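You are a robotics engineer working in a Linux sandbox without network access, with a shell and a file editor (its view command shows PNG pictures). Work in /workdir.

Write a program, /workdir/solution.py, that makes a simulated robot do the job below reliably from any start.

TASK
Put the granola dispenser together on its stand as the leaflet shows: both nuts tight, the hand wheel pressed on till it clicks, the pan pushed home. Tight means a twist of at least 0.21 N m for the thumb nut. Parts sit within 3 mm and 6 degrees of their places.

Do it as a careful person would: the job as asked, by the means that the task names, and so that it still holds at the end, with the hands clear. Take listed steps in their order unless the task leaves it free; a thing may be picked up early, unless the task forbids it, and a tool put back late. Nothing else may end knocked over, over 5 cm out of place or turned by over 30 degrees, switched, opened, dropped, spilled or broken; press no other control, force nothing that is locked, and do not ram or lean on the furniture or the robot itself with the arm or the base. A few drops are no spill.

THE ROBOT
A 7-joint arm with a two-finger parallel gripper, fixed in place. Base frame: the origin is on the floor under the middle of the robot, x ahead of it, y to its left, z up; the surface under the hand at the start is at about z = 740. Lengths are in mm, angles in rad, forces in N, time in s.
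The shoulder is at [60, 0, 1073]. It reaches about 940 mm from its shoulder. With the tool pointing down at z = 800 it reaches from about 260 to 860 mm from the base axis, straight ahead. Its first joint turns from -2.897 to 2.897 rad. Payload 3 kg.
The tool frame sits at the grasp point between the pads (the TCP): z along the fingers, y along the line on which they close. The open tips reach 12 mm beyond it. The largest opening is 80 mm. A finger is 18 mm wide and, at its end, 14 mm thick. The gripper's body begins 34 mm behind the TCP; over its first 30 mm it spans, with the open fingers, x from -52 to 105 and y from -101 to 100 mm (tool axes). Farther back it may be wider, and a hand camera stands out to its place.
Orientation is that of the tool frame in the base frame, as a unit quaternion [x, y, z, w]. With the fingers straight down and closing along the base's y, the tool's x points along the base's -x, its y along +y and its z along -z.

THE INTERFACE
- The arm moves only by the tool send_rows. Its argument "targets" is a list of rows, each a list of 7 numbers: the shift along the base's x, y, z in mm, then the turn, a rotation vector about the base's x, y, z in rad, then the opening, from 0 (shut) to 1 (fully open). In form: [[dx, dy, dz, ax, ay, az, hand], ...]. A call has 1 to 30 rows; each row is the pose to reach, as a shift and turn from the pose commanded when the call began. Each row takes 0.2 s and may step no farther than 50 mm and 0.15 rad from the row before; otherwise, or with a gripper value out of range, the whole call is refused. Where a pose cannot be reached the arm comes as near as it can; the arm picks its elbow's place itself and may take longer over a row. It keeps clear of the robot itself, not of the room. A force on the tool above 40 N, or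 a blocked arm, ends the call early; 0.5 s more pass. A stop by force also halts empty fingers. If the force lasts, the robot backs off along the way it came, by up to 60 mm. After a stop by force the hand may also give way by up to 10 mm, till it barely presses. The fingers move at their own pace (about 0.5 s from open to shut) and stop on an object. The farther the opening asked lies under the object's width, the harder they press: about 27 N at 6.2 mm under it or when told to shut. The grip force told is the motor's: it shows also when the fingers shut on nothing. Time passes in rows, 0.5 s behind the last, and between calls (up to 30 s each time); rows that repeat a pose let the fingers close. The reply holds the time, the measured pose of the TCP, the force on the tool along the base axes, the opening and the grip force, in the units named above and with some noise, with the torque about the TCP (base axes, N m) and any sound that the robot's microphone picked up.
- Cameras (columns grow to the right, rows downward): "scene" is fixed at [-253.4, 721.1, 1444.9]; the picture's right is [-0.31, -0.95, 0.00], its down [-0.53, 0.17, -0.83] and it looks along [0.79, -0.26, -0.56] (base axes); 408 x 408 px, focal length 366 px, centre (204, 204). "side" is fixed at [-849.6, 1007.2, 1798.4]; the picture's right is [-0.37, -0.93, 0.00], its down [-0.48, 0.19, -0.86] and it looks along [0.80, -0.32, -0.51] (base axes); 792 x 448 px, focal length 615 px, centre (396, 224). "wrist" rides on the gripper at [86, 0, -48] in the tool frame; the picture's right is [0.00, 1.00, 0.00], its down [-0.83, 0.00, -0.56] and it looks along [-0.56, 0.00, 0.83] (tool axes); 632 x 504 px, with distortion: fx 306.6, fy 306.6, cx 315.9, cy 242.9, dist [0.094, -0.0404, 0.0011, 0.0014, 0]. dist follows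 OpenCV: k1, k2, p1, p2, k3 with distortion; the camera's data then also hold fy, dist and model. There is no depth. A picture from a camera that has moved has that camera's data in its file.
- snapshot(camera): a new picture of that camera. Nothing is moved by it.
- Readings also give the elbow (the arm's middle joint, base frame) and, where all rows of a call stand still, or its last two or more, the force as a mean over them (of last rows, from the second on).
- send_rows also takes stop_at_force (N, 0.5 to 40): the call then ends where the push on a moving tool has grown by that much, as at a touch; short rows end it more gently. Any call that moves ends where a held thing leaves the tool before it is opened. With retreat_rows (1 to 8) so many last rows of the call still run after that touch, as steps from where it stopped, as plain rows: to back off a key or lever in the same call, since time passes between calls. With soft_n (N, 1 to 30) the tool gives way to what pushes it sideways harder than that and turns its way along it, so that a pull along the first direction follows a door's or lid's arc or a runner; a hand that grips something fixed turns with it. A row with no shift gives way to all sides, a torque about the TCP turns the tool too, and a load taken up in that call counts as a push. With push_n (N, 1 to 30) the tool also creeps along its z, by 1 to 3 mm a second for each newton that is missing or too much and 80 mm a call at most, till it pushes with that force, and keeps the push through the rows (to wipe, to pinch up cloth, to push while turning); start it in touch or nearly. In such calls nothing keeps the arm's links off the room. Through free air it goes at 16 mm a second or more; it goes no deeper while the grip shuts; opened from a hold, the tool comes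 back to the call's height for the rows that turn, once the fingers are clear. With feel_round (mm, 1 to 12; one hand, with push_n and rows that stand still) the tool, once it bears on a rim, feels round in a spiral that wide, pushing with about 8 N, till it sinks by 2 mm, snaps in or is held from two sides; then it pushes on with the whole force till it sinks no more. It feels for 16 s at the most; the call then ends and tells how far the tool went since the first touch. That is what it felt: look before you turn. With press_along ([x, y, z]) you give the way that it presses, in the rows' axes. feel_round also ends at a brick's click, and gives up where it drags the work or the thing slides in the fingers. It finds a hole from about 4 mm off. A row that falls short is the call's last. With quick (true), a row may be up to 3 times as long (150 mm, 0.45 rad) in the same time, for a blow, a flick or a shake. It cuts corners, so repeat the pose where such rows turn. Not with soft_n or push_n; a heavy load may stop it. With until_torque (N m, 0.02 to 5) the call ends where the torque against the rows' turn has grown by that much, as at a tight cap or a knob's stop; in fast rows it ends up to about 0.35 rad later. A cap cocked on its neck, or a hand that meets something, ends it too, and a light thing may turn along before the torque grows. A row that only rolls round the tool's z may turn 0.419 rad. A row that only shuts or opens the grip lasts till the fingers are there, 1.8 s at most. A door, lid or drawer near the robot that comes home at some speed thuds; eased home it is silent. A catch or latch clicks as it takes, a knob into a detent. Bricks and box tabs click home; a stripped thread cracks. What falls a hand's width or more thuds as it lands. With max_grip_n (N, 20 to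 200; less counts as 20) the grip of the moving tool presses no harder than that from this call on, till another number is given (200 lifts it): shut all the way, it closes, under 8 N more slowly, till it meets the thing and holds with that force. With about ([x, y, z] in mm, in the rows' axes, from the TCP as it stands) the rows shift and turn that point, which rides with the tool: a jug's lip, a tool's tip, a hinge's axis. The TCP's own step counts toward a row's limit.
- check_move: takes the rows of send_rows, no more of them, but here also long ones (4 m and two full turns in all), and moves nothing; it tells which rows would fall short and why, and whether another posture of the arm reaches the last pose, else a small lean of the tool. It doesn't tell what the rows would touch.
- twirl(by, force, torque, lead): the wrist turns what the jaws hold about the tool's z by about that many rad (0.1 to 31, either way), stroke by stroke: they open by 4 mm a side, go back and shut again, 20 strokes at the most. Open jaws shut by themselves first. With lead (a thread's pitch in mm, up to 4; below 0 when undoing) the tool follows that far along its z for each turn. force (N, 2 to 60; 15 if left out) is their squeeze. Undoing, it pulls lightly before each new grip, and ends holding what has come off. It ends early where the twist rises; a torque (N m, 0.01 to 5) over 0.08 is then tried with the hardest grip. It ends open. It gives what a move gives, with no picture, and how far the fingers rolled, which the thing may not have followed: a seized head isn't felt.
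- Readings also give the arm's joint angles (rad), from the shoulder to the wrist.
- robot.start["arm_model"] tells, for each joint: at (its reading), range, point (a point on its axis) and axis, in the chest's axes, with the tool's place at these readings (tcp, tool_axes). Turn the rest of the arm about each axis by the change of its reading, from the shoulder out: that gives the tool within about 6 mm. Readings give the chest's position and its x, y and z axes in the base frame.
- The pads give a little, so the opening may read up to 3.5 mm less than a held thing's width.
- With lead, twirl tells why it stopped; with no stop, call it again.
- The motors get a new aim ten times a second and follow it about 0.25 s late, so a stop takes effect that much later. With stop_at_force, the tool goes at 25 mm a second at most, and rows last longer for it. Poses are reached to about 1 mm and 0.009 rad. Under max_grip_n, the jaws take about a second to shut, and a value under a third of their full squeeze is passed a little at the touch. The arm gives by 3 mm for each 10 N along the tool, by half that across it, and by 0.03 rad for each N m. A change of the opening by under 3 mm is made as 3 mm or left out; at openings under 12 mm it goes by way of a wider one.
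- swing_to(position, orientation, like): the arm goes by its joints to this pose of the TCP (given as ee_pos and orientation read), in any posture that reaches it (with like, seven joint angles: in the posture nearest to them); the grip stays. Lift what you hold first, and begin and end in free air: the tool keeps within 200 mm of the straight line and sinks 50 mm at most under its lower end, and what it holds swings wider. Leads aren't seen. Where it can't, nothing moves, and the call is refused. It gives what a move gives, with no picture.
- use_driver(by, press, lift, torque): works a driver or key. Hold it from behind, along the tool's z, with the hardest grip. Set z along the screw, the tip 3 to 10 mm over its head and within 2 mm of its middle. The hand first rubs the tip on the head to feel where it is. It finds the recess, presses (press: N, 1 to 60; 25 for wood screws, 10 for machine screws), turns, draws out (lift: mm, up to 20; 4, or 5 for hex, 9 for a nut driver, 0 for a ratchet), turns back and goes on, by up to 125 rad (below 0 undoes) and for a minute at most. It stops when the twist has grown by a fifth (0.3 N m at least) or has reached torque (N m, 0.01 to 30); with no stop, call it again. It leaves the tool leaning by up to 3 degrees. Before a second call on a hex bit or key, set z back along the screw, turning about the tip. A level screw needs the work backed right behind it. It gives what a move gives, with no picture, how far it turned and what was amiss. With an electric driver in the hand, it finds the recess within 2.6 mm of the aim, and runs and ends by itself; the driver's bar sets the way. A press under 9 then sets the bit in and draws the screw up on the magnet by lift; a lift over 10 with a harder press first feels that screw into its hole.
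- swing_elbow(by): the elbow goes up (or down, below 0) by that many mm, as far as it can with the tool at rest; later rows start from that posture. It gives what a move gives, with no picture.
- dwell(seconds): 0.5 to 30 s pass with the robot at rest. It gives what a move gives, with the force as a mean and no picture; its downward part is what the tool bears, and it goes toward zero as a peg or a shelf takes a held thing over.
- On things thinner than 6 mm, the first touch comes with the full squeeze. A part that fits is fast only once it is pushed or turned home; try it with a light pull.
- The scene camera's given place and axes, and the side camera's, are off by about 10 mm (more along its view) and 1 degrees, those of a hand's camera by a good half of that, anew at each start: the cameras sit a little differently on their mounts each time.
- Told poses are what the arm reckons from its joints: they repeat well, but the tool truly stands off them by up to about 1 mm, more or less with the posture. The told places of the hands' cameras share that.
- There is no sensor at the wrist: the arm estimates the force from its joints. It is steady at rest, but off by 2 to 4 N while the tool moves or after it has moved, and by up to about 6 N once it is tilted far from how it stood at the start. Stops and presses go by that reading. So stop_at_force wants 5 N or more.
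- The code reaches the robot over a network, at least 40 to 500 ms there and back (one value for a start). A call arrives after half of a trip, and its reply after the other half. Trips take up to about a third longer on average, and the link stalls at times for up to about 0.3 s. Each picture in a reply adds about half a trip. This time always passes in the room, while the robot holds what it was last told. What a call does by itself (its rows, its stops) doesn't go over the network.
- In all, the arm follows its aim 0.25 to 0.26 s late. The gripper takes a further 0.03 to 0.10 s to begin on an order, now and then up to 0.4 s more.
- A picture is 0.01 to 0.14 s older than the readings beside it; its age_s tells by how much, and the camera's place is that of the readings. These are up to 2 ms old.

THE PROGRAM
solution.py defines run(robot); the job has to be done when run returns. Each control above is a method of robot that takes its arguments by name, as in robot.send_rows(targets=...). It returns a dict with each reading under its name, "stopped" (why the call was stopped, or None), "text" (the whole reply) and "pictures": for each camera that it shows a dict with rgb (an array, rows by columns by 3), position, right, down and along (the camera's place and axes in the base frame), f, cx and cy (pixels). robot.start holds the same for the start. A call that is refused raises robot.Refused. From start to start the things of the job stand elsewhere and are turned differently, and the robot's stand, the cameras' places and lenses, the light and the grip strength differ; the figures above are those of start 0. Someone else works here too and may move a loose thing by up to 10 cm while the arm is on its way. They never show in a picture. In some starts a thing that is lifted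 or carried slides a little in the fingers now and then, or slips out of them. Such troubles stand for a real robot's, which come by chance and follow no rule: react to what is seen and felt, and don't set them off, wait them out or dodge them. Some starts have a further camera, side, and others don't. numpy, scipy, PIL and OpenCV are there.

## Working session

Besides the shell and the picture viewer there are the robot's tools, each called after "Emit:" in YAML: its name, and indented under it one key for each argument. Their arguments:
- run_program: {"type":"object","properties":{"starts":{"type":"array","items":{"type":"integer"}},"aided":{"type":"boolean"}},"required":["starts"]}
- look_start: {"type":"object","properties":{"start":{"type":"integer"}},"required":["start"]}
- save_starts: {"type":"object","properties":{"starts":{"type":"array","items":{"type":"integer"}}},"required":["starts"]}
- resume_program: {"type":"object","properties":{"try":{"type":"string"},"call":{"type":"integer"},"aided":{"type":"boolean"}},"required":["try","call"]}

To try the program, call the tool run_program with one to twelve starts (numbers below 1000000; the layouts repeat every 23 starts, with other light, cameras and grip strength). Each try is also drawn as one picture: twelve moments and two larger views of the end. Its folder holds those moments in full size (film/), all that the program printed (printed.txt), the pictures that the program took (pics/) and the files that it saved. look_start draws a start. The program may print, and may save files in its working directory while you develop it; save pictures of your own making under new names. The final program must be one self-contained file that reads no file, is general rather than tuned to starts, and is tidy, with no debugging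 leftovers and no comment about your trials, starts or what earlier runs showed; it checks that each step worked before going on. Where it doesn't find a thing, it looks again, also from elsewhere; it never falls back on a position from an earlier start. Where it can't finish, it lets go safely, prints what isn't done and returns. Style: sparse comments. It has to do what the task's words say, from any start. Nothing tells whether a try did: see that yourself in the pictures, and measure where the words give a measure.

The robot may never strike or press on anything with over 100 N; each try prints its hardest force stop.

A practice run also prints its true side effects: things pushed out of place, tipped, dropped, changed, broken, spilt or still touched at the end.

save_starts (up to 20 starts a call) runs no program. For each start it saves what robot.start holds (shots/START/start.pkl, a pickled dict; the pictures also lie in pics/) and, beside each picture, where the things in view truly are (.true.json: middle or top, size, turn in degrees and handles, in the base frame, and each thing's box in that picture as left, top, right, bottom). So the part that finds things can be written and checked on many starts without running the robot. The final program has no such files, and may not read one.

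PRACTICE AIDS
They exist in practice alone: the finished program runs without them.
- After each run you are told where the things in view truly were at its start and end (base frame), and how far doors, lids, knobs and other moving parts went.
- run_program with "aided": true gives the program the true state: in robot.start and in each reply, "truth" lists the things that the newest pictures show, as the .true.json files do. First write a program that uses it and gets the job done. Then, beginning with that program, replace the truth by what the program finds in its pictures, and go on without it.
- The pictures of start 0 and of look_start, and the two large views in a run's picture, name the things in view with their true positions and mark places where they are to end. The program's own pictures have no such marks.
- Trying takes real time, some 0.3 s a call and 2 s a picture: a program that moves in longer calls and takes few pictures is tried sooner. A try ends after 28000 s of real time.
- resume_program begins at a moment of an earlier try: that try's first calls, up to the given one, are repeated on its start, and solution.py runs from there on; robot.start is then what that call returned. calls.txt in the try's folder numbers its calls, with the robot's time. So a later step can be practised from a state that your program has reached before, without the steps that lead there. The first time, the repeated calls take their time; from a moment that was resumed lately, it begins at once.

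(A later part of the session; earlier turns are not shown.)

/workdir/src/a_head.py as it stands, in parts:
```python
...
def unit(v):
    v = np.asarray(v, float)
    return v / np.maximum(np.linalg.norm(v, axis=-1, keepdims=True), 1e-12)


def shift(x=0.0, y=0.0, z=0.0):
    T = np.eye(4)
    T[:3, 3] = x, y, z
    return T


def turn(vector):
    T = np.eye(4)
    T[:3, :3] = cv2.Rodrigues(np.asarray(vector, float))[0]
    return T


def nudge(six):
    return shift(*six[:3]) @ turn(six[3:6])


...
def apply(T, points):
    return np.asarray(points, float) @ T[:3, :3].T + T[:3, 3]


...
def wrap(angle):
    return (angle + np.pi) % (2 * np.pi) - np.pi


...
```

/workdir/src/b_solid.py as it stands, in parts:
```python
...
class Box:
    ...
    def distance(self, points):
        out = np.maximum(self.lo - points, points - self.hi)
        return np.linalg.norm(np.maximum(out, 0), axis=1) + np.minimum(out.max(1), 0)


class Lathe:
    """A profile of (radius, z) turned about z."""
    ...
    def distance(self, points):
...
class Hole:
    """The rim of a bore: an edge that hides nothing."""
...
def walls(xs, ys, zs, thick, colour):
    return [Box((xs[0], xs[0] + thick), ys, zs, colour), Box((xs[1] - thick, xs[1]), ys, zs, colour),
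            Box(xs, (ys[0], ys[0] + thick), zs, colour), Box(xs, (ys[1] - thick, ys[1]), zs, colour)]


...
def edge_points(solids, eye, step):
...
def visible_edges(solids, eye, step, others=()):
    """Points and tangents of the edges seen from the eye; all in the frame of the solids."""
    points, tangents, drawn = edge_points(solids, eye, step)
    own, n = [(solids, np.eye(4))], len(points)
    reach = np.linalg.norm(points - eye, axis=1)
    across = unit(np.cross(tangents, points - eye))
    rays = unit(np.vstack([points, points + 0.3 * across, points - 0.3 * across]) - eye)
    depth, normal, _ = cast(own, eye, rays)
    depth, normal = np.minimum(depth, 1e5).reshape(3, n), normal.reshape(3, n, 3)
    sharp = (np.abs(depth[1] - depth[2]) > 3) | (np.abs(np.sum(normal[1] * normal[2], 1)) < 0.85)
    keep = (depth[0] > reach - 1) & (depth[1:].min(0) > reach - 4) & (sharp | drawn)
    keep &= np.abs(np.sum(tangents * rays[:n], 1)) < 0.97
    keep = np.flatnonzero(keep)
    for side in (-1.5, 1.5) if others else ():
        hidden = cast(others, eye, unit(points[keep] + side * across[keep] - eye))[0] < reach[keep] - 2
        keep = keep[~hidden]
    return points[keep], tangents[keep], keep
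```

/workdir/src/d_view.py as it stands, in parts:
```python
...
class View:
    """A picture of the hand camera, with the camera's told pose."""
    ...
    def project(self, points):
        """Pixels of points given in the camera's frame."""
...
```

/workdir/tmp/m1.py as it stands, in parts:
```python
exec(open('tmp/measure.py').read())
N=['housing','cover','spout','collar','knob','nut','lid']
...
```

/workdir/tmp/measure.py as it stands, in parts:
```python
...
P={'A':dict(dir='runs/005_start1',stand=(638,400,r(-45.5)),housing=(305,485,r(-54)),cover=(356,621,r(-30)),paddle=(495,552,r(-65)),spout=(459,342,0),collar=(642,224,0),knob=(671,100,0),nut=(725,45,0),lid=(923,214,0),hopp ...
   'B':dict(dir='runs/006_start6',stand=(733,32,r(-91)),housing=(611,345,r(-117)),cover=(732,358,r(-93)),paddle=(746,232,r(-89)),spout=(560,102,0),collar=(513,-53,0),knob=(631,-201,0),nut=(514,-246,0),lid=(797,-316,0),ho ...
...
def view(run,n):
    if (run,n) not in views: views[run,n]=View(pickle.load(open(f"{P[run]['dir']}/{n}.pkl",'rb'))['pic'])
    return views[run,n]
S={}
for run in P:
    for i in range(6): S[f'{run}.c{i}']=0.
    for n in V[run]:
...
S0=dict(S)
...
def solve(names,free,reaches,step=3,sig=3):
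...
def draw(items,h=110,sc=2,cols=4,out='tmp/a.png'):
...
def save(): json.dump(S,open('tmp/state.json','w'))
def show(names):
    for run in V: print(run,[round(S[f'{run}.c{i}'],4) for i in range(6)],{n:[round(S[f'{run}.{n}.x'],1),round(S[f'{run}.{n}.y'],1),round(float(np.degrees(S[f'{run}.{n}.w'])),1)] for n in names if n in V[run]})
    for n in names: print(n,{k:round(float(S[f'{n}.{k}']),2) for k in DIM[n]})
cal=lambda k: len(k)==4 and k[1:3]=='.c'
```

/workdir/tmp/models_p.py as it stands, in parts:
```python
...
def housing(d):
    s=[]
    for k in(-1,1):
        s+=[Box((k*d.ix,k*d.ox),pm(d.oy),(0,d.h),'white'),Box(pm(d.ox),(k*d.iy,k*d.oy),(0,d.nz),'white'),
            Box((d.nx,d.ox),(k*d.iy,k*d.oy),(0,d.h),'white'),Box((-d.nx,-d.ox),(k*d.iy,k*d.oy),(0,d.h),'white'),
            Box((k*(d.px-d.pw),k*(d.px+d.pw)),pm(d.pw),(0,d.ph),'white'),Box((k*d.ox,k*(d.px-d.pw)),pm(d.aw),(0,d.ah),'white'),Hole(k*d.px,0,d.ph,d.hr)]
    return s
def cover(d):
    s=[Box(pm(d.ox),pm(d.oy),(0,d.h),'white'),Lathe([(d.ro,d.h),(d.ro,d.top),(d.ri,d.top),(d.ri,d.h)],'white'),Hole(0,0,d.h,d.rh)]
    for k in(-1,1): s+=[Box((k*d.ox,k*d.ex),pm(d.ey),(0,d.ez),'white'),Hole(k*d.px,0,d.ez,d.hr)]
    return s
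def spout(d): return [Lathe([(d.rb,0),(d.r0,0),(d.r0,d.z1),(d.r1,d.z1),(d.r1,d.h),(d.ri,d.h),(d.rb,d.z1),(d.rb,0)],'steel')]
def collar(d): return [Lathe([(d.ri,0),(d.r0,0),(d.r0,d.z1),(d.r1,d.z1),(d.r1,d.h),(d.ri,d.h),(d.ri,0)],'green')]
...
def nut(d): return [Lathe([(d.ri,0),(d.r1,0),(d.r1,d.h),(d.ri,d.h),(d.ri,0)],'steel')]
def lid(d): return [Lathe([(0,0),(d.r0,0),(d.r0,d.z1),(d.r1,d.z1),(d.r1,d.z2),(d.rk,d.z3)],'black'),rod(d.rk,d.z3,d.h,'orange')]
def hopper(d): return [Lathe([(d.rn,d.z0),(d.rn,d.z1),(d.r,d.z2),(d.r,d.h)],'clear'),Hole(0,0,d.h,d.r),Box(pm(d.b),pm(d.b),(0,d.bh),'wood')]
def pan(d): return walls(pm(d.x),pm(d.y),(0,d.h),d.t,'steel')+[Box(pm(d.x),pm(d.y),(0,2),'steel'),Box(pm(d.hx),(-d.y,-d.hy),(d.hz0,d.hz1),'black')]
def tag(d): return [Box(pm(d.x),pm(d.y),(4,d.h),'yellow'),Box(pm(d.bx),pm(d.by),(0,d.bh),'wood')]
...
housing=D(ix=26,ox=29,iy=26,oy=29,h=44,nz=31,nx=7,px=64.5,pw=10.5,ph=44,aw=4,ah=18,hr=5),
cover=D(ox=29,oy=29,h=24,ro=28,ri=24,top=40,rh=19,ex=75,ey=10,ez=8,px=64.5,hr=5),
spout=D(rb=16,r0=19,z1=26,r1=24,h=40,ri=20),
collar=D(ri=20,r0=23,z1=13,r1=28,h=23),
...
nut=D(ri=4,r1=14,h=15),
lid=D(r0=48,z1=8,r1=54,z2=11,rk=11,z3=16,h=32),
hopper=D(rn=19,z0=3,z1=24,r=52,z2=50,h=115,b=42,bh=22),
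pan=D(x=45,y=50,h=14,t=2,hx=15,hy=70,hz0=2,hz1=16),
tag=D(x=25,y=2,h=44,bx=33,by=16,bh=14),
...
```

View /workdir/tmp/a.png

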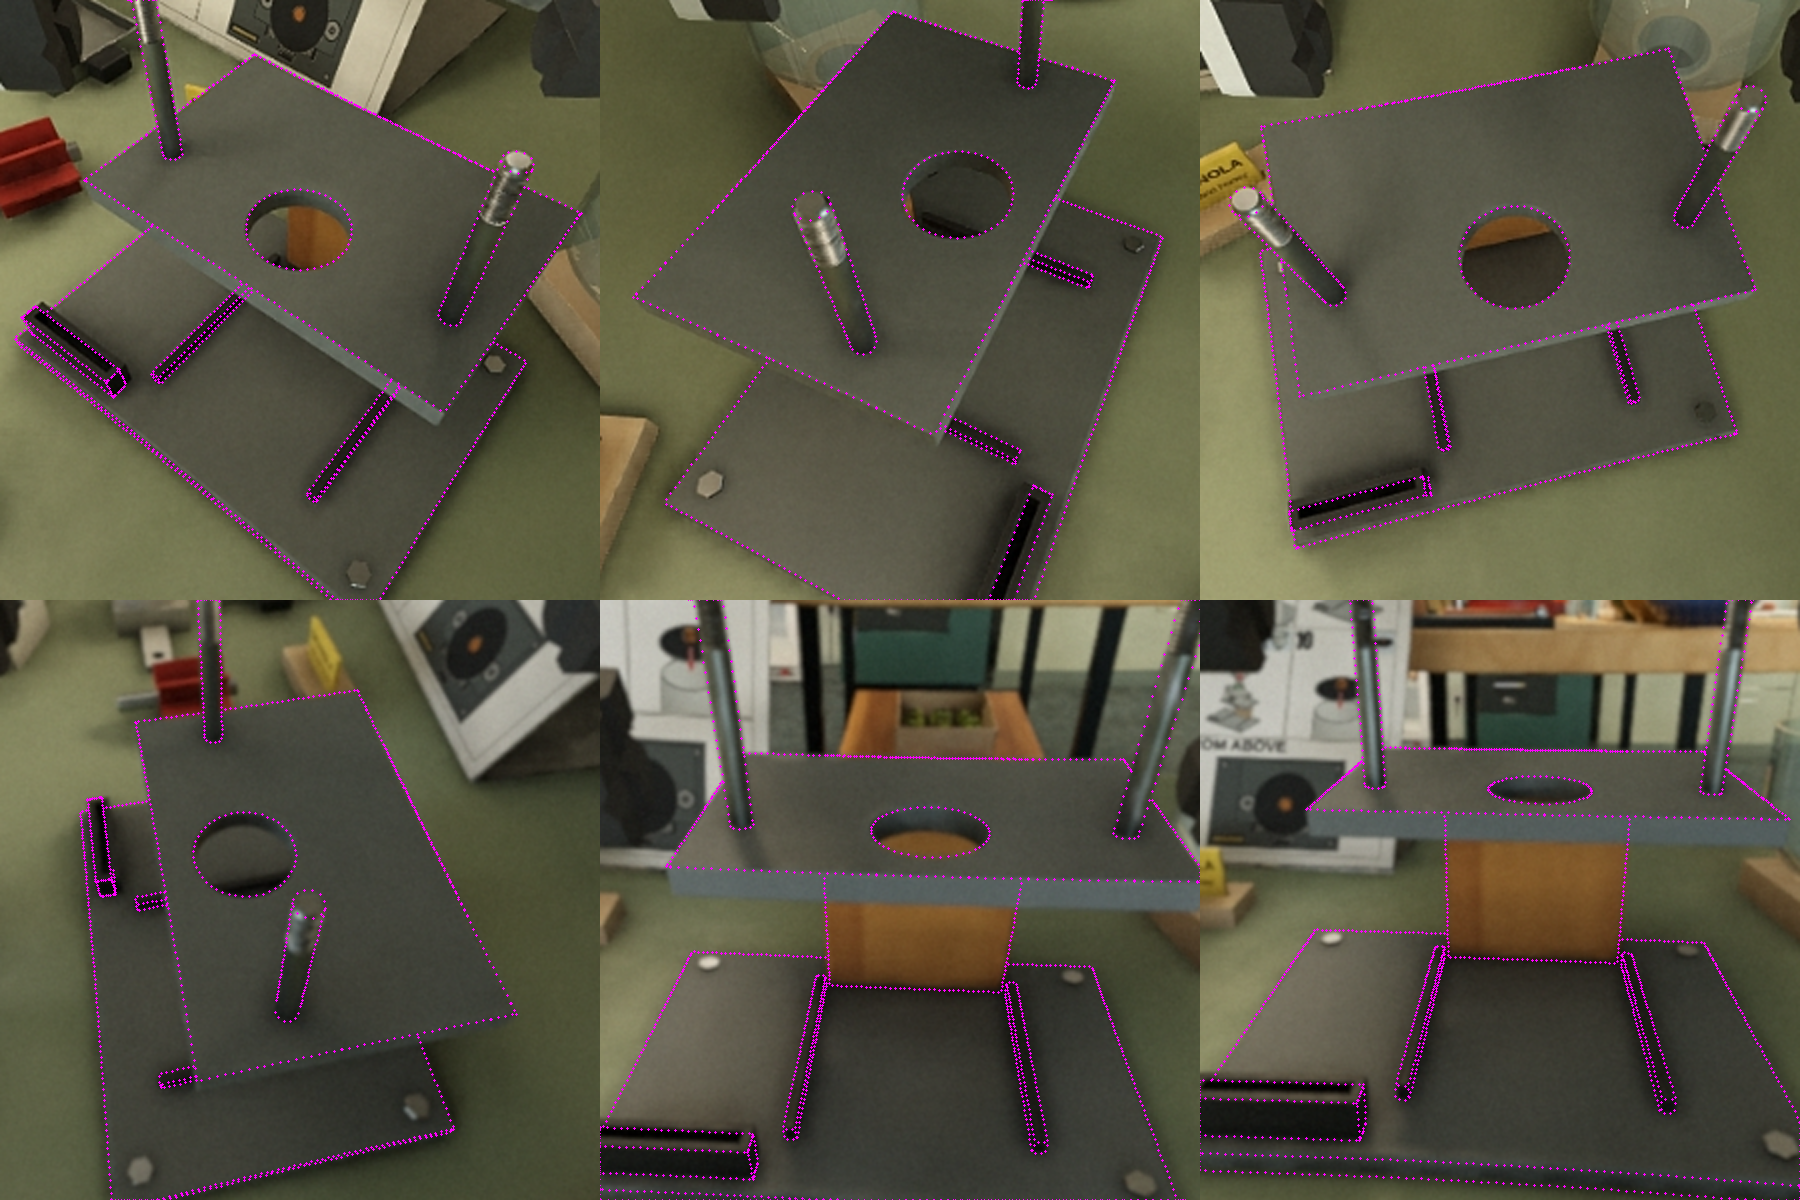

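```bash
cd /workdir; cat > tmp/m2.py <<'E'
exec(open('tmp/measure.py').read())
def put(n,**kw):
    for k,v in kw.items(): S[f'{n}.{k}']=S0[f'{n}.{k}']=float(v)
put('stand',sz0=106.5,sz1=114.5,ty0=-68.5,ty1=-55.5,tw=4,twx=4,tx0=-119,tx1=-59,tz=23.5)
put('knob',z2=22,r2=15)
N=['housing','cover','spout','collar','knob','nut','lid','stand']
FIX='housing.h housing.oy cover.ex cover.top cover.oy spout.h spout.r1 collar.h collar.r1 nut.h lid.h lid.r1 hopper.r hopper.z0 pan.x tag.x tag.h'.split()
print(solve(N,lambda k:k not in FIX and (cal(k) or any(n+'.' in k for n in N)),[3,3,2,2,2]))
M=['paddle','pan','tag','hopper']
print(solve(M,lambda k:any('.'+n+'.' in k for n in M),[10,8,6,5]))
print(solve(M,lambda k:k not in FIX and any(n+'.' in k for n in M),[6,5,4,3,3,2,2]))
show(N+M);save()
draw([('A','paddle','paddle0'),('A','paddle','paddle2'),('B','paddle','paddle0'),('A','pan','pan2'),('B','pan','pan3'),('A','tag','leaf5'),('B','tag','paddle0'),('B','spout','spout0'),('B','collar','collar1'),('B','knob','knob0'),('A','knob','knob0'),('A','nut','nut2')],h=75,sc=3,cols=4,out='tmp/b.png')
draw([('B','hopper','hopper0'),('B','hopper','hopper1'),('B','hopper','hopper3'),('B','lid','lid3')],h=112,sc=2,cols=4)
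cv2.imwrite('tmp/a.png',np.vstack([cv2.imread('tmp/b.png')[:,:1792],cv2.imread('tmp/a.png')]))
E
time python3 tmp/m2.py 2>&1 | sed 's/np.float64//g'
```

```text
{'housing': [0.78, 0.82, 0.8], 'cover': [0.85, 0.89, 0.82], 'spout': [0.81, 0.88, 0.84, 0.69, 0.79], 'collar': [0.61, 0.58, 0.41, 0.75, 0.51], 'knob': [0.81, 0.72, 0.76, 0.74, 0.82], 'nut': [0.89, 0.88, 0.89], 'lid': [0.73, 0.65, 0.71, 0.75], 'stand': [0.92, 0.84, 0.86, 0.73, 0.74, 0.76, 0.71, 0.75, 0.69, 0.75, 0.75, 0.76]}
{'paddle': [0.3, 0.3, 0.22, 0.57, 0.43], 'pan': [0.36, 0.47, 0.43, 0.49, 0.33, 0.39, 0.39], 'tag': [0.25, 0.39, 0.31, 0.35, 0.4], 'hopper': [0.65, 0.69, 0.73, 0.52]}
{'paddle': [0.41, 0.46, 0.36, 0.76, 0.65], 'pan': [0.88, 0.89, 0.81, 0.85, 0.6, 0.7, 0.72], 'tag': [0.74, 0.75, 0.84, 0.83, 0.81], 'hopper': [0.69, 0.78, 0.83, 0.67]}
A [(5.8014), (-2.4872), (-12.0127), (-0.0038), (-0.0226), (-0.0037)] {'housing': [(304.4), (485.0), -53.6], 'cover': [(355.2), (620.6), -30.2], 'spout': [(458.2), (342.1), -0.0], 'collar': [(640.6), (223.9), -0.0], 'knob': [(671.1), (99.7), -0.0], 'nut': [(724.8), (45.5), -0.0], 'stand': [(639.3), (399.3), -45.1], 'paddle': [(495.5), (551.2), -64.9], 'pan': [(499.4), (704.5), 44.3], 'tag': [(619.2), (574.4), -25.8]}
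B [(7.3922), (6.3859), (4.3725), (-0.0096), (-0.0009), (0.0006)] {'spout': [(560.7), (101.9), 0.0], 'collar': [(512.4), (-52.9), -0.0], 'knob': [(631.2), (-200.6), 0.0], 'lid': [(797.9), (-315.4), 0.1], 'stand': [(735.7), (30.1), -90.1], 'paddle': [(744.3), (232.6), -88.8], 'pan': [(833.0), (403.3), 0.3], 'tag': [(841.9), (241.9), -87.0], 'hopper': [(867.7), (-158.7), -80.0]}
housing {'ix': 26.11, 'ox': 29.41, 'iy': 25.59, 'oy': 29.0, 'h': 44.0, 'nz': 30.19, 'nx': 6.78, 'px': 64.06, 'pw': 10.27, 'ph': 43.87, 'aw': 3.98, 'ah': 18.96, 'hr': 4.83}
cover {'ox': 29.29, 'oy': 29.0, 'h': 23.07, 'ro': 28.78, 'ri': 24.43, 'top': 40.0, 'rh': 18.71, 'ex': 75.0, 'ey': 9.91, 'ez': 7.59, 'px': 64.04, 'hr': 4.81}
spout {'rb': 15.8, 'r0': 18.54, 'z1': 26.84, 'r1': 24.0, 'h': 40.0, 'ri': 21.34}
collar {'ri': 21.29, 'r0': 22.51, 'z1': 13.78, 'r1': 28.0, 'h': 23.0}
knob {'r0': 10.89, 'z1': 9.55, 'r1': 18.26, 'z2': 21.02, 'r2': 16.42, 'h': 23.46}
nut {'ri': 4.27, 'r1': 13.34, 'h': 15.0}
lid {'r0': 46.34, 'z1': 7.56, 'r1': 54.0, 'z2': 10.79, 'rk': 10.91, 'z3': 15.38, 'h': 32.0}
stand {'bx0': -123.56, 'bx1': 94.33, 'by0': -75.31, 'by1': 77.3, 'bz': 7.28, 'sx': 79.86, 'sy0': -32.55, 'sy1': 71.74, 'sz0': 104.68, 'sz1': 114.41, 'cx': 44.62, 'cy0': 54.61, 'hr': 19.78, 'str': 3.85, 'stz': 183.05, 'stx': 64.0, 'rx0': 46.01, 'rx1': 50.78, 'ry0': -49.13, 'rz': 13.9, 'tx0': -118.67, 'tx1': -59.27, 'ty0': -68.18, 'ty1': -55.69, 'tz': 23.46, 'tw': 3.85, 'twx': 3.82}
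paddle {'az': 22.49, 'sr': 4.38, 's0': 31.93, 's1': 51.25, 'hub': 8.52, 'l': 23.43, 'r': 22.75, 't': 1.48}
pan {'x': 45.0, 'y': 48.46, 'h': 13.33, 't': -0.01, 'hx': 12.91, 'hy': 68.26, 'hz0': 2.09, 'hz1': 14.77}
tag {'x': 25.0, 'y': 1.76, 'h': 44.0, 'bx': 34.96, 'by': 17.96, 'bh': 13.14}
hopper {'rn': 19.43, 'z0': 3.0, 'z1': 24.32, 'r': 52.0, 'z2': 50.83, 'h': 114.74, 'b': 41.94, 'bh': 22.24}
real	0m6.474s
user	0m8.484s
sys	0m0.252s
```

View /workdir/tmp/a.png

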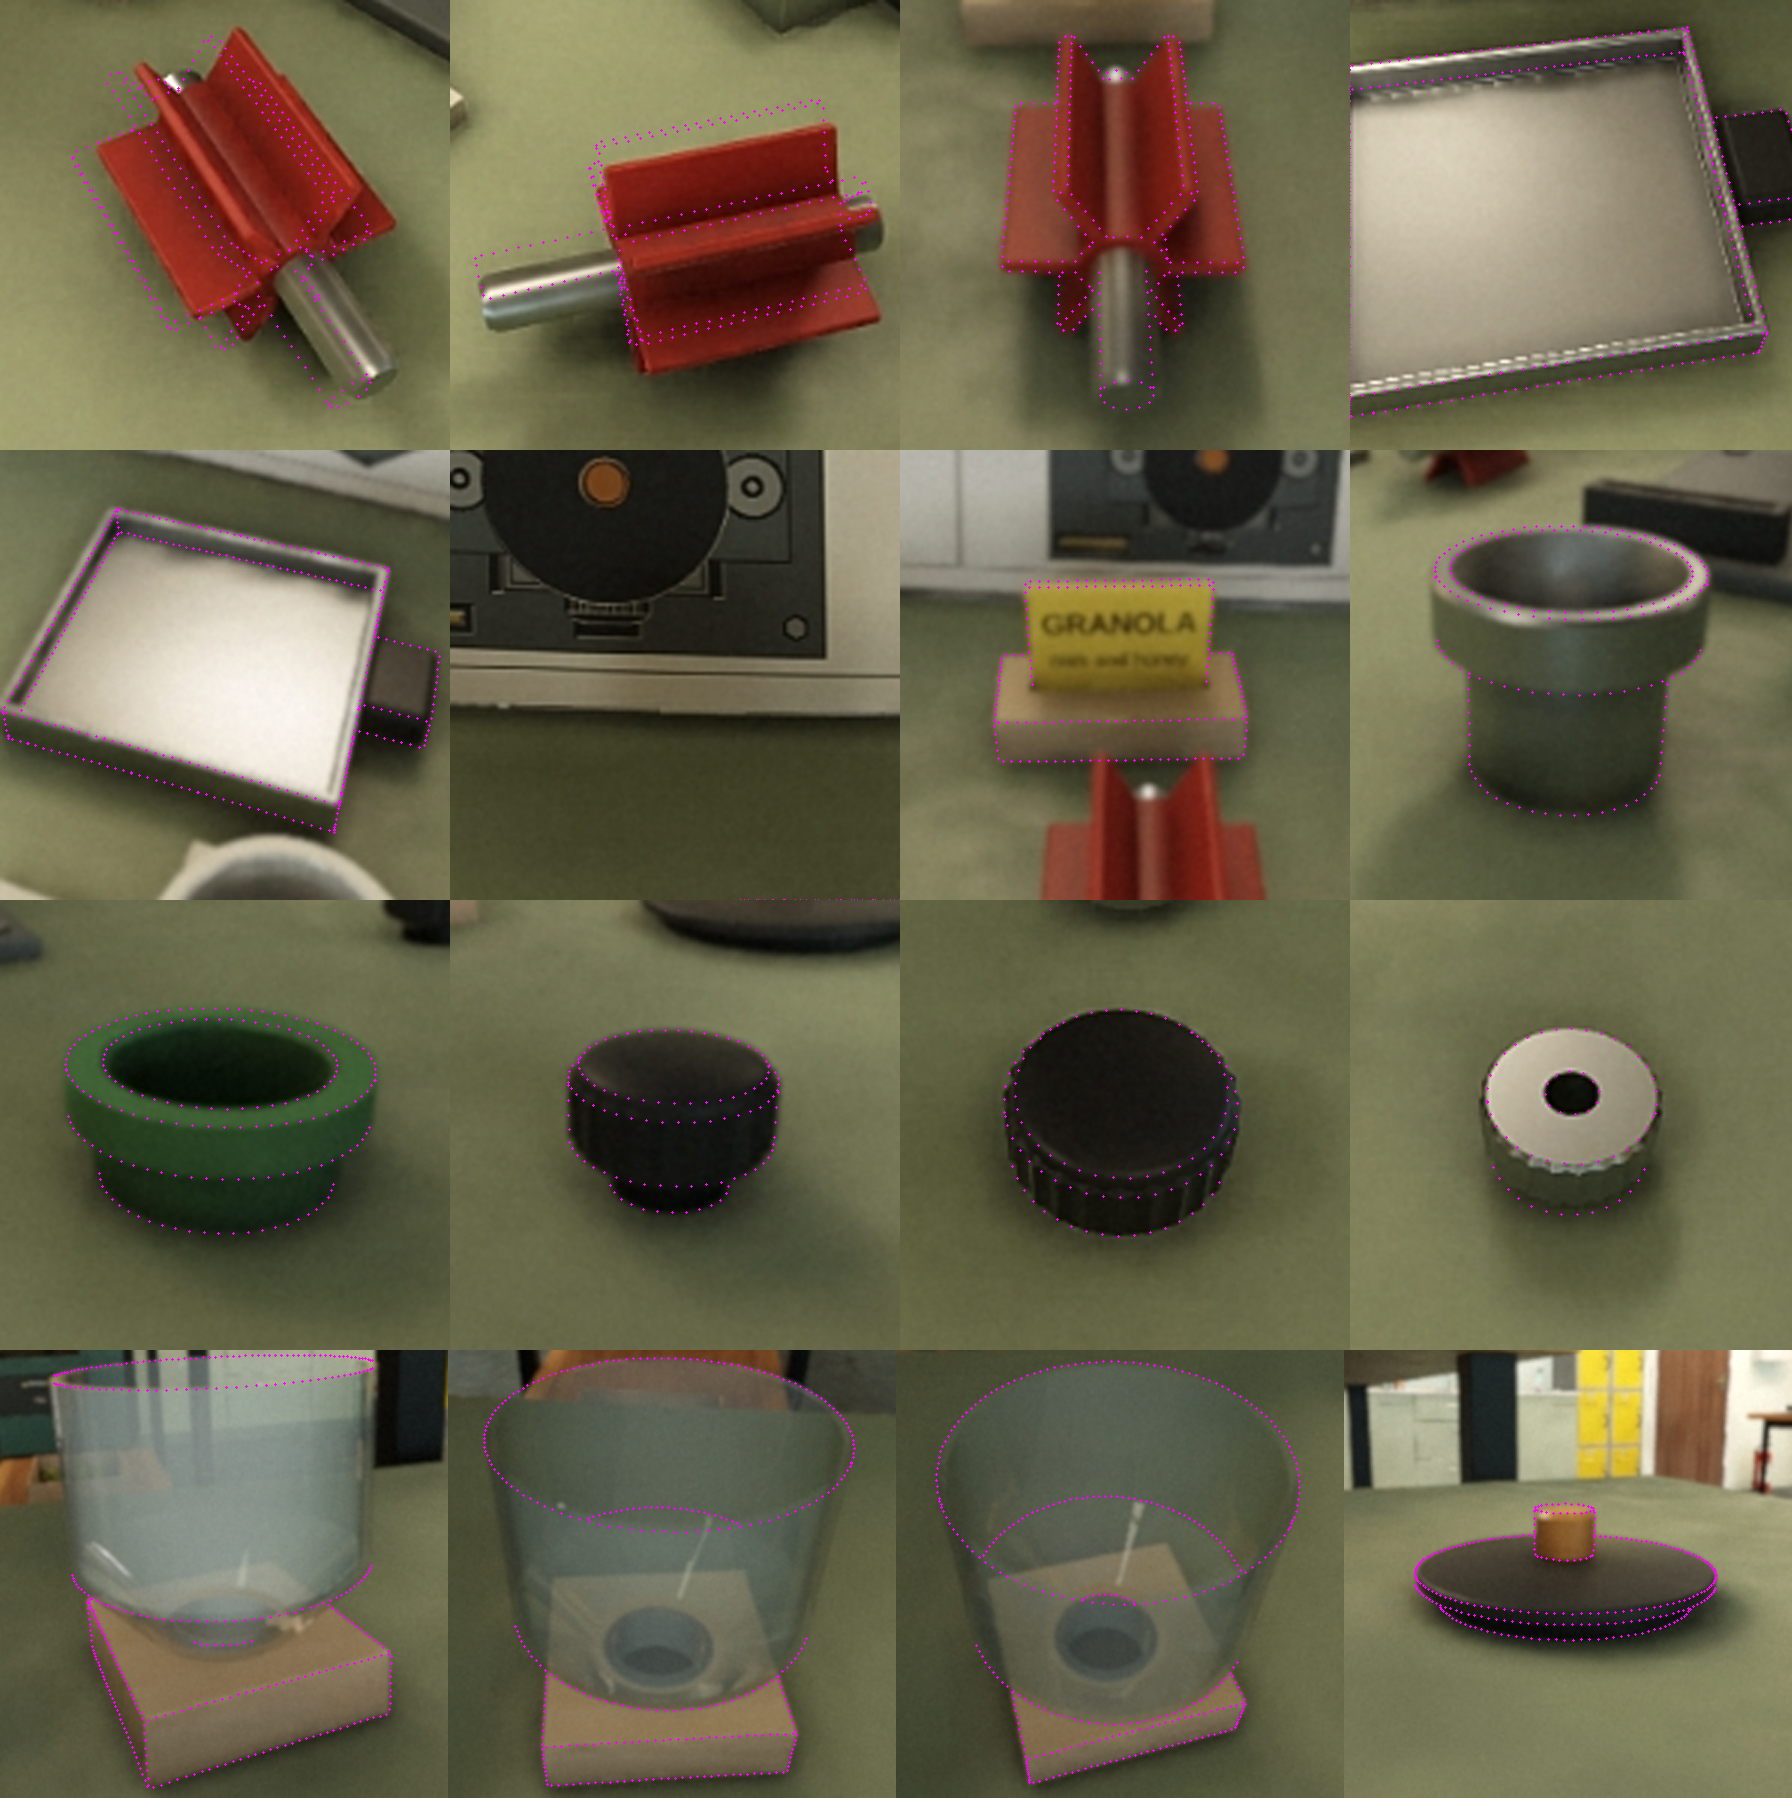

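```bash
cd /workdir; sed -i 's/depth\[1:\].min(0) > reach - 4/depth[1:].min(0) > reach - 7/' src/b_solid.py; cat > tmp/m2.py <<'E'
exec(open('tmp/measure.py').read())
def put(n,**kw):
    for k,v in kw.items(): S[f'{n}.{k}']=S0[f'{n}.{k}']=float(v)
put('A.paddle',x=498.5,y=546)
put('paddle',az=21,sr=6,r=23.5,t=1.5,l=22,hub=8,s0=31,s1=53)
put('pan',t=2.5,y=50,hy=70,h=14,hx=13,hz0=2,hz1=16)
put('collar',ri=20)
FIX='collar.h collar.r1 hopper.r hopper.z0 pan.x pan.y pan.t tag.x tag.h'.split()
M=['paddle','pan','tag','hopper','collar']
print(solve(M,lambda k:any('.'+n+'.' in k for n in M),[5,4,3,3]))
print(solve(M,lambda k:k not in FIX and any(n+'.' in k for n in M),[3,3,2,2]))
show(M);save()
draw([('A','paddle','paddle0'),('A','paddle','paddle2'),('B','pan','pan3'),('A','collar','collar2')],h=75,sc=3,cols=4,out='tmp/b.png')
# fingers
ims=[]
for run,n in (('B','fing0'),('B','fing2'),('B','fing4'),('A','nut1')):
    d=pickle.load(open(f"{P[run]['dir']}/{n}.pkl",'rb'));v=View(d['pic'])
    Tt=shift(*d['pos']);Tt[:3,:3]=Rotation.from_quat(d['q']).as_matrix()
    Mt=inv(Tt)@v.told;print(run,Mt[:3,3].round(2),Mt[:3,2].round(4),Mt[:3,0].round(4))
    C=Mt@nudge([S[f'{run}.c{i}'] for i in range(6)]);print('   true',C[:3,3].round(2),C[:3,2].round(4),C[:3,0].round(4))
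    w={'fing0':40,'fing2':20,'fing4':0,'nut1':40}[n]
    F=[Box((-8.7,8.7),(k*w,k*(w+7.5)),(-6,12),'x') for k in(-1,1)]+[Box((-8.7,8.7),(k*(w+7.5),k*(w+13)),(-6,12),'x') for k in(-1,1)]
    p,t,_=edge_points(F,C[:3,3],1.5);uv=v.project(apply(inv(C),p))
    x0=int(uv[:,0].min()-30);sc=3
    im=cv2.resize(v.rgb[310:460,x0:x0+150,::-1],None,fx=sc,fy=sc,interpolation=cv2.INTER_CUBIC)
    for u in (uv-[x0,310]+.5)*sc: cv2.circle(im,(int(u[0]),int(u[1])),1,(255,0,255),-1)
    ims.append(im[::-1,::-1])
cv2.imwrite('tmp/a.png',np.vstack([cv2.imread('tmp/b.png'),np.hstack(ims)]))
E
time python3 tmp/m2.py 2>&1 | sed 's/np.float64//g'
```

```text
{'paddle': [0.67, 0.65, 0.51, 0.68, 0.53], 'pan': [0.76, 0.76, 0.76, 0.69, 0.49, 0.56, 0.59], 'tag': [0.73, 0.71, 0.84, 0.8, 0.79], 'hopper': [0.69, 0.78, 0.83, 0.66], 'collar': [0.38, 0.51, 0.33, 0.61, 0.43]}
{'paddle': [0.75, 0.8, 0.73, 0.77, 0.72], 'pan': [0.85, 0.83, 0.86, 0.81, 0.6, 0.64, 0.75], 'tag': [0.76, 0.75, 0.84, 0.83, 0.81], 'hopper': [0.7, 0.79, 0.83, 0.66], 'collar': [0.58, 0.58, 0.44, 0.74, 0.5]}
A [5.8014, -2.4872, -12.0127, -0.0038, -0.0226, -0.0037] {'paddle': [(498.5), (545.9), -65.3], 'pan': [(498.8), (705.3), 44.3], 'tag': [(619.2), (574.4), -25.8], 'collar': [(640.7), (223.8), -0.0]}
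B [7.3922, 6.3859, 4.3725, -0.0096, -0.0009, 0.0006] {'paddle': [(745.2), (232.5), -88.8], 'pan': [(833.3), (404.7), 0.3], 'tag': [(841.9), (241.9), -87.0], 'hopper': [(867.7), (-158.8), -80.0], 'collar': [(512.4), (-53.0), -0.0]}
paddle {'az': 21.07, 'sr': 6.01, 's0': 31.09, 's1': 53.54, 'hub': 8.66, 'l': 23.72, 'r': 23.21, 't': 1.31}
pan {'x': 45.0, 'y': 50.0, 'h': 12.97, 't': 2.5, 'hx': 13.03, 'hy': 69.55, 'hz0': 2.2, 'hz1': 14.45}
tag {'x': 25.0, 'y': 1.76, 'h': 44.0, 'bx': 34.97, 'by': 17.96, 'bh': 13.14}
hopper {'rn': 19.39, 'z0': 3.0, 'z1': 24.34, 'r': 52.0, 'z2': 50.82, 'h': 114.74, 'b': 41.95, 'bh': 22.22}
collar {'ri': 21.23, 'r0': 22.53, 'z1': 13.79, 'r1': 28.0, 'h': 23.0}
B [ 85.17   0.44 -47.06] [-5.622e-01  4.000e-04  8.270e-01] [-5.e-04  1.e+00 -9.e-04]
   true [ 77.43   7.82 -47.04] [-5.701e-01 -5.000e-04  8.216e-01] [-1.5e-03  1.0e+00 -5.0e-04]
B [ 85.17   0.44 -47.06] [-5.622e-01  5.000e-04  8.270e-01] [-6.e-04  1.e+00 -1.e-03]
   true [ 77.43   7.82 -47.04] [-5.701e-01 -4.000e-04  8.215e-01] [-1.6e-03  1.0e+00 -6.0e-04]
B [ 85.17   0.44 -47.06] [-5.622e-01  5.000e-04  8.270e-01] [-6.e-04  1.e+00 -1.e-03]
   true [ 77.43   7.82 -47.04] [-5.701e-01 -4.000e-04  8.215e-01] [-1.6e-03  1.0e+00 -6.0e-04]
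A [ 86.22  -0.3  -46.54] [-0.5627 -0.0015  0.8267] [-1.3e-03  1.0e+00  9.0e-04]
   true [ 95.03   5.52 -55.06] [-0.5657 -0.0241  0.8242] [-0.0111  0.9997  0.0216]
real	0m1.621s
user	0m2.623s
sys	0m0.084s
```

View /workdir/tmp/a.png

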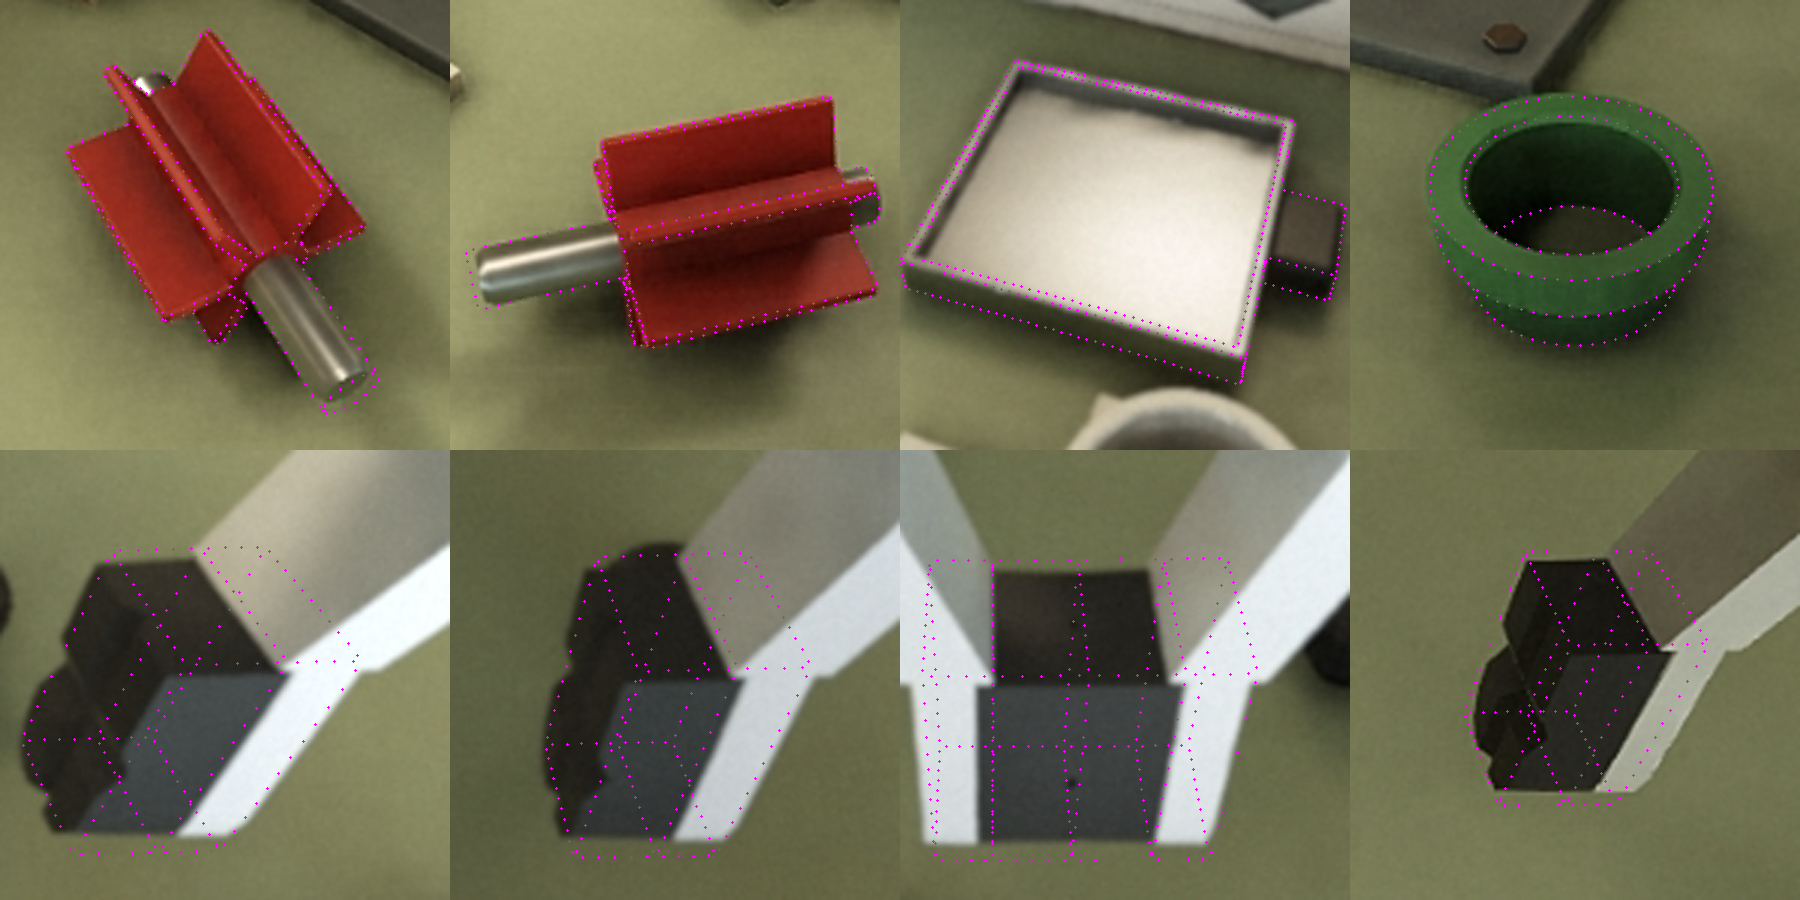

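```bash
cd /workdir; cat > src/c_parts.py <<'E'


# ---------------------------------------------------------------- the parts
# Each frame lies under the part's middle; the stand's x points to its right, its y to its back.

BASE_TOP, SHELF_TOP, STUD_X, STUD_TOP = 7.5, 114.4, 64.0, 183.0
SLOT_X, SLOT_Y, SLOT_TOP, COLUMN_Y = -89.0, -62.0, 23.5, 54.0
PADDLE_AXIS, SHAFT_END = 21.0, 52.0


def both(a):
    return -a, a


def stand_solids():
    solids = [Box((-123.6, 94.3), (-75.3, 77.3), (0, BASE_TOP), 'grey'),
              Box(both(79.9), (-32.5, 71.7), (104.7, SHELF_TOP), 'grey'), Hole(0, 0, SHELF_TOP, 19.8),
              Box(both(44.6), (COLUMN_Y, 71.5), (BASE_TOP, 104.7), 'orange')]
    solids += walls((SLOT_X - 29.7, SLOT_X + 29.7), (SLOT_Y - 6.3, SLOT_Y + 6.3), (BASE_TOP, SLOT_TOP), 3.85, 'black')
    for k in (-1, 1):
        solids += [rod(3.9, SHELF_TOP, STUD_TOP, 'steel', shift(k * STUD_X)),
                   Box((k * 46, k * 50.8), (-49.1, COLUMN_Y), (BASE_TOP, 13.9), 'black')]
    return solids


def housing_solids():
    solids = []
    for k in (-1, 1):
        wall = (k * 25.6, k * 29)
        solids += [Box((k * 26.1, k * 29.4), both(29), (0, 44), 'white'), Box(both(29.4), wall, (0, 30.2), 'white'),
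                   Box((6.8, 29.4), wall, (0, 44), 'white'), Box((-6.8, -29.4), wall, (0, 44), 'white'),
                   Box((k * 53.8, k * 74.4), both(10.3), (0, 44), 'white'), Hole(k * STUD_X, 0, 44, 4.8),
                   Box((k * 29.4, k * 53.8), both(4), (0, 19), 'white')]
    return solids


def cover_solids():
    solids = [Box(both(29.3), both(29), (0, 23.1), 'white'), Hole(0, 0, 23.1, 18.7),
              Lathe([(28.8, 23.1), (28.8, 40), (24.4, 40), (24.4, 23.1), (28.8, 23.1)], 'white')]
    for k in (-1, 1):
        solids += [Box((k * 29.3, k * 74.8), both(9.9), (0, 7.6), 'white'), Hole(k * STUD_X, 0, 7.6, 4.8)]
    return solids


def paddle_solids():
    axis = shift(z=PADDLE_AXIS) @ turn(X * np.pi / 2)
    return [rod(6, -31, SHAFT_END, 'steel', axis), rod(8.7, -23.7, 23.7, 'red', axis)] + [
        Box(both(23.2), both(1.3), both(23.7), 'red', axis @ turn(Z * k * np.pi / 3)) for k in range(3)]


def tube(profile, colour):
    return [Lathe(profile + profile[:1], colour)]


SOLIDS = {
    'stand': stand_solids(),
    'leaflet': [Box(both(202), (0, 3), (0, 294), 'white', turn(X * -0.49))],
    'spout': tube([(15.8, 0), (18.5, 0), (18.5, 26.8), (24, 26.8), (24, 40), (21.3, 40), (15.8, 26.8)], 'steel'),
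    'housing': housing_solids(),
    'paddle': paddle_solids(),
    'cover': cover_solids(),
    'nut': tube([(4.3, 0), (13.6, 0), (13.6, 15), (4.3, 15)], 'steel'),
    'wheel': [Lathe([(0, 0), (10.9, 0), (10.9, 9.5), (18.3, 9.5), (18.3, 21), (16.4, 23.5), (0, 25.5)], 'black')],
    'collar': tube([(21, 0), (22.5, 0), (22.5, 13.8), (28, 13.8), (28, 23), (21, 23)], 'green'),
    'hopper': [Lathe([(19.4, 0), (19.4, 21.3), (52, 47.8), (52, 111.8), (51.9, 111.8), (51.9, 47.9),
                      (19.3, 21.4), (19.3, 0), (19.4, 0)], 'clear'), Hole(0, 0, 111.8, 52)],
    'drainer': [Box(both(42), both(42), (0, 22.2), 'wood')],
    'lid': [Lathe([(0, 0), (46.3, 0), (46.3, 7.6), (54, 7.6), (54, 10.8), (10.9, 15.4), (0, 15.4)], 'black'),
            rod(10.9, 15.4, 32, 'orange')],
    'tag': [Box(both(25), both(1.8), (0, 40), 'yellow')],
    'block': [Box(both(35), both(18), (0, 13.2), 'wood')],
    'pan': walls(both(45), both(50), (0, 13), 2.5, 'steel') + [
        Box(both(45), both(50), (0, 2), 'steel'), Box(both(13), (-69.6, -50), (2.2, 14.5), 'black')],
}


def finger_solids(opening):
    """The fingers in the tool's frame, a little oversize."""
    solids = []
    for k in (-1, 1):
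        at = shift(y=k * opening / 2)
        solids += [Box(both(9.5), (0, k * 15), (-6, 12), 'hand', at),
                   Box(both(11), (k * 4, k * 16), (-44, 0), 'hand', at @ shift(z=-3) @ turn(X * k * 0.36)),
                   Box(both(11), (0, k * 27), (-45, -28), 'hand', at)]
    return solids
E
cat > src/f_arm.py <<'E'


# ---------------------------------------------------------------- the arm's geometry

def tool(point, heading, tilt=0.0):
    """A tool pose: the hand camera looks along the heading and the fingers lean that way by tilt."""
    return shift(*point) @ turn(Z * heading) @ turn(Y * (np.pi - tilt))


def back(T, distance):
    return T @ shift(z=-distance)


def raised(T, height):
    return shift(z=height) @ T


def skin(xs, ys, zs, r, step=11):
    """Balls of radius r that line a box."""
    axes = [np.linspace(a + r, b - r, max(2, int((b - a - 2 * r) / step + 1.8))) for a, b in (xs, ys, zs)]
    grid = np.stack(np.meshgrid(*axes, indexing='ij'), -1)
    shell = np.ones(grid.shape[:3], bool)
    shell[1:-1, 1:-1, 1:-1] = False
    return np.c_[grid[shell], np.full(shell.sum(), r)]


def hand_balls():
    camera = skin(both(13), both(13), (-28, 0), 4)
    camera[:, :3] = apply(shift(86, 0, -48) @ turn(Y * -0.596), camera[:, :3])
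    balls = [skin(both(21), both(102), (-64, -34), 6), skin(both(27), both(100), (-100, -64), 12, 18),
             skin((-52, -20), both(19), (-88, -36), 5), camera]
    balls.append([(x, 0, -92 + (x - 25) * 0.42, 9) for x in range(30, 90, 10)])
    balls.append([(30 * np.cos(a), 30 * np.sin(a), -112, 15) for a in np.arange(12) * np.pi / 6])
    balls.append([(0, 0, z, 46) for z in range(-140, -240, -22)] + [(0, -62, -120, 28), (0, 60, -100, 15)])
    return np.vstack(balls)


def finger_balls(opening):
    balls = [(x, opening / 2 + y, z, 3) for x in (-6, 0, 6) for y in (3, 11) for z in (9, 3, -3)]
    balls += [(x, opening / 2 + y, z, 5) for x in (-5.5, 5.5) for y, z in ((13, -11), (16, -19), (20, -27))]
    balls = np.array(balls, float)
    return np.vstack([balls, balls * [1, -1, 1, 1]])


HAND = hand_balls()


class Kinematics:
    def __init__(self, start):
        model = start['arm_model']
        chest = shift(*start['chest position'])
        chest[:3, :3] = np.array(start['chest axes']).T
        self.zero = np.array(model['at'])
        self.low, self.high = np.array(model['range']).T + [[0.04], [-0.04]]
        self.points, self.axes = apply(chest, model['point']), unit(model['axis']) @ chest[:3, :3].T
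        self.home = shift(*model['tcp'])
        self.home[:3, :3] = Rotation.from_matrix(np.array(model['tool_axes']).T).as_matrix()
        self.home = chest @ self.home
        self.shoulder = self.points[0]

    def forward(self, q):
        """The tool's pose, and each joint's point and axis."""
        T, points, axes = np.eye(4), np.empty((7, 3)), np.empty((7, 3))
        for i in range(7):
            points[i], axes[i] = T[:3, :3] @ self.points[i] + T[:3, 3], T[:3, :3] @ self.axes[i]
            step = turn(self.axes[i] * (q[i] - self.zero[i]))
            step[:3, 3] = self.points[i] - step[:3, :3] @ self.points[i]
            T = T @ step
        return T @ self.home, points, axes

    def azimuth(self, point):
        return np.arctan2(point[1] - self.shoulder[1], point[0] - self.shoulder[0])

    def around(self, azimuth, radius, z):
        return np.array([self.shoulder[0] + radius * np.cos(azimuth), self.shoulder[1] + radius * np.sin(azimuth), z])

    def stretch(self, T):
        """The least distance from shoulder to wrist for this tool pose."""
        flange = T[:3, 3] - 207 * T[:3, 2] - self.shoulder
        along = flange @ T[:3, 2]
        return np.hypot(along, np.linalg.norm(flange - along * T[:3, 2]) - 88)

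    def within_reach(self, T, limit=700):
        inward = -unit(np.r_[T[:2, 3] - self.shoulder[:2], 0])
        for _ in range(12):
            T = shift(*inward * max(0, self.stretch(T) - limit)) @ T
        return T

    def solve(self, T, seed=None):
        """Joint angles for a pose, elbow up unless a seed is given; None if there are none."""
        if self.stretch(T) > 718:
            return None
        if seed is None:
            azimuth = self.azimuth(T[:3, 3] - 207 * T[:3, 2])
            roll = wrap(azimuth - np.arctan2(-T[0, 1], T[1, 1]) + 0.785) - 0.785
            seed = np.array([azimuth, 0.4, 0, 1.8, 0, 0.9, roll])
        q = np.array(seed, float)
        for _ in range(80):
            now, points, axes = self.forward(q)
            error = np.r_[(T[:3, 3] - now[:3, 3]) / 300, cv2.Rodrigues(T[:3, :3] @ now[:3, :3].T)[0][:, 0]]
            if np.abs(error).max() < 5e-4:
                return q
            J = np.vstack([np.cross(axes, now[:3, 3] - points).T / 300, axes.T]) * [1, 1, 0.25, 1, 1, 1, 1]
            step = J.T @ np.linalg.solve(J @ J.T + 2e-4 * np.eye(6), error) * [1, 1, 0.25, 1, 1, 1, 1]
            q = np.clip(q + step / max(1, np.abs(step).max() / 0.3), self.low, self.high)
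        return None

    def balls(self, q, on_tool):
        T, points, axes = self.forward(q)
        wrist, elbow, flange = points[4], points[3], T[:3, 3] - 207 * T[:3, 2]
        links = [wrist, (wrist + flange) / 2] + [wrist + k * (elbow - wrist) for k in (0.6, 0.75, 0.9, 1)]
        links += [wrist + 72 * axes[5] + k * (elbow - wrist) for k in (0, 0.15, 0.3, 0.45)]
        return np.vstack([np.c_[apply(T, on_tool[:, :3]), on_tool[:, 3]], np.c_[links, np.full(len(links), 58)]])


def clearance(balls, things, limit=60.0):
    """The least distance from the balls to the table and to the (solids, pose) pairs."""
    least = min(limit, (balls[:, 2] - balls[:, 3]).min() - TABLE)
    low = balls[balls[:, 2] - balls[:, 3] < TABLE + 340 + limit]
    for solids, T in things:
        close = low[np.linalg.norm(low[:, :2] - T[:2, 3], axis=1) < 360]
        for solid in solids:
            if solid.drawn or not len(close):
                continue
            local = apply(inv(T @ solid.frame), close[:, :3])
            near = np.maximum(solid.lo - local, local - solid.hi).max(1) - close[:, 3] < least
            if near.any():
                least = min(least, (solid.distance(local[near]) - close[near, 3]).min())
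    return least
E
cat > tmp/t1.py <<'E'
import pickle,time,json,glob
exec(''.join(open(f).read() for f in sorted(glob.glob('src/[a-f]_*.py'))))
for s in range(23):
    d=pickle.load(open(f'shots/{s}/start.pkl','rb'));K=Kinematics(d)
    p=d['pictures']['scene'];h=p['position']+p['along']*(740-p['position'][2])/p['along'][2]
    print(s,round(np.degrees(K.azimuth(h))),round(np.hypot(h[0]-60,h[1])),'| hand',round(np.degrees(K.azimuth(d['ee_pos']))),end='  ;')
d=pickle.load(open('runs/006_start6/handscene3.pkl','rb'));print();print(K.forward(d['j'])[0][:3,3],d['pos'],len(HAND))
t=time.time()
for T in (tool((639,399,900),0.78),tool((639,399,900),0.78+1.57),tool((639,399,900),0.78-1.57),tool((600,360,890),0.78,1.05),tool((600,360,890),0.78,1.57),tool((600,360,890),0.78+np.pi,-1.05),tool((600,360,890),0.78+np.pi,-1.57),tool((920,213,766),0.24+np.pi,-0.7),tool((830,411,850),0.5,0.5),tool((639,399,1060),0.6+np.pi,-0.7)):
    q=K.solve(T);print(None if q is None else q.round(2),round(K.stretch(T)))
print(time.time()-t)
E
python3 tmp/t1.py
```

```text
0 30 792 | hand 19  ;1 36 776 | hand -14  ;2 43 684 | hand 36  ;3 47 654 | hand 75  ;4 43 670 | hand 6  ;5 45 726 | hand 74  ;6 -6 730 | hand -17  ;7 24 787 | hand 18  ;8 43 664 | hand -14  ;9 24 745 | hand -9  ;10 43 672 | hand 75  ;11 38 624 | hand 36  ;12 29 746 | hand 12  ;13 45 625 | hand 76  ;14 41 656 | hand 50  ;15 26 707 | hand 6  ;16 44 721 | hand 58  ;17 36 657 | hand 69  ;18 42 609 | hand 19  ;19 38 650 | hand 76  ;20 30 695 | hand -11  ;21 41 620 | hand 5  ;22 45 782 | hand 35  ;
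[ 560.03536385  150.02647445 1030.64877503] [560.2, 149.7, 1030.8] 365
[ 0.6   0.66 -0.    1.56  0.    0.92 -0.18] 616
[ 0.6   0.66 -0.    1.56  0.    0.92 -1.75] 616
[ 0.6   0.66 -0.    1.56  0.    0.92  1.39] 616
[ 0.48  0.45  0.11  2.04  2.74  0.41 -2.92] 451
None 450
None 451
None 450
[ 0.24  1.49 -0.    0.68 -0.    0.27 -3.13] 715
[ 0.49  1.19  0.    0.92  0.01  0.54 -0.02] 701
[ 0.6   0.26 -0.    2.04 -0.01  0.14 -3.13] 510
0.04178500175476074
```

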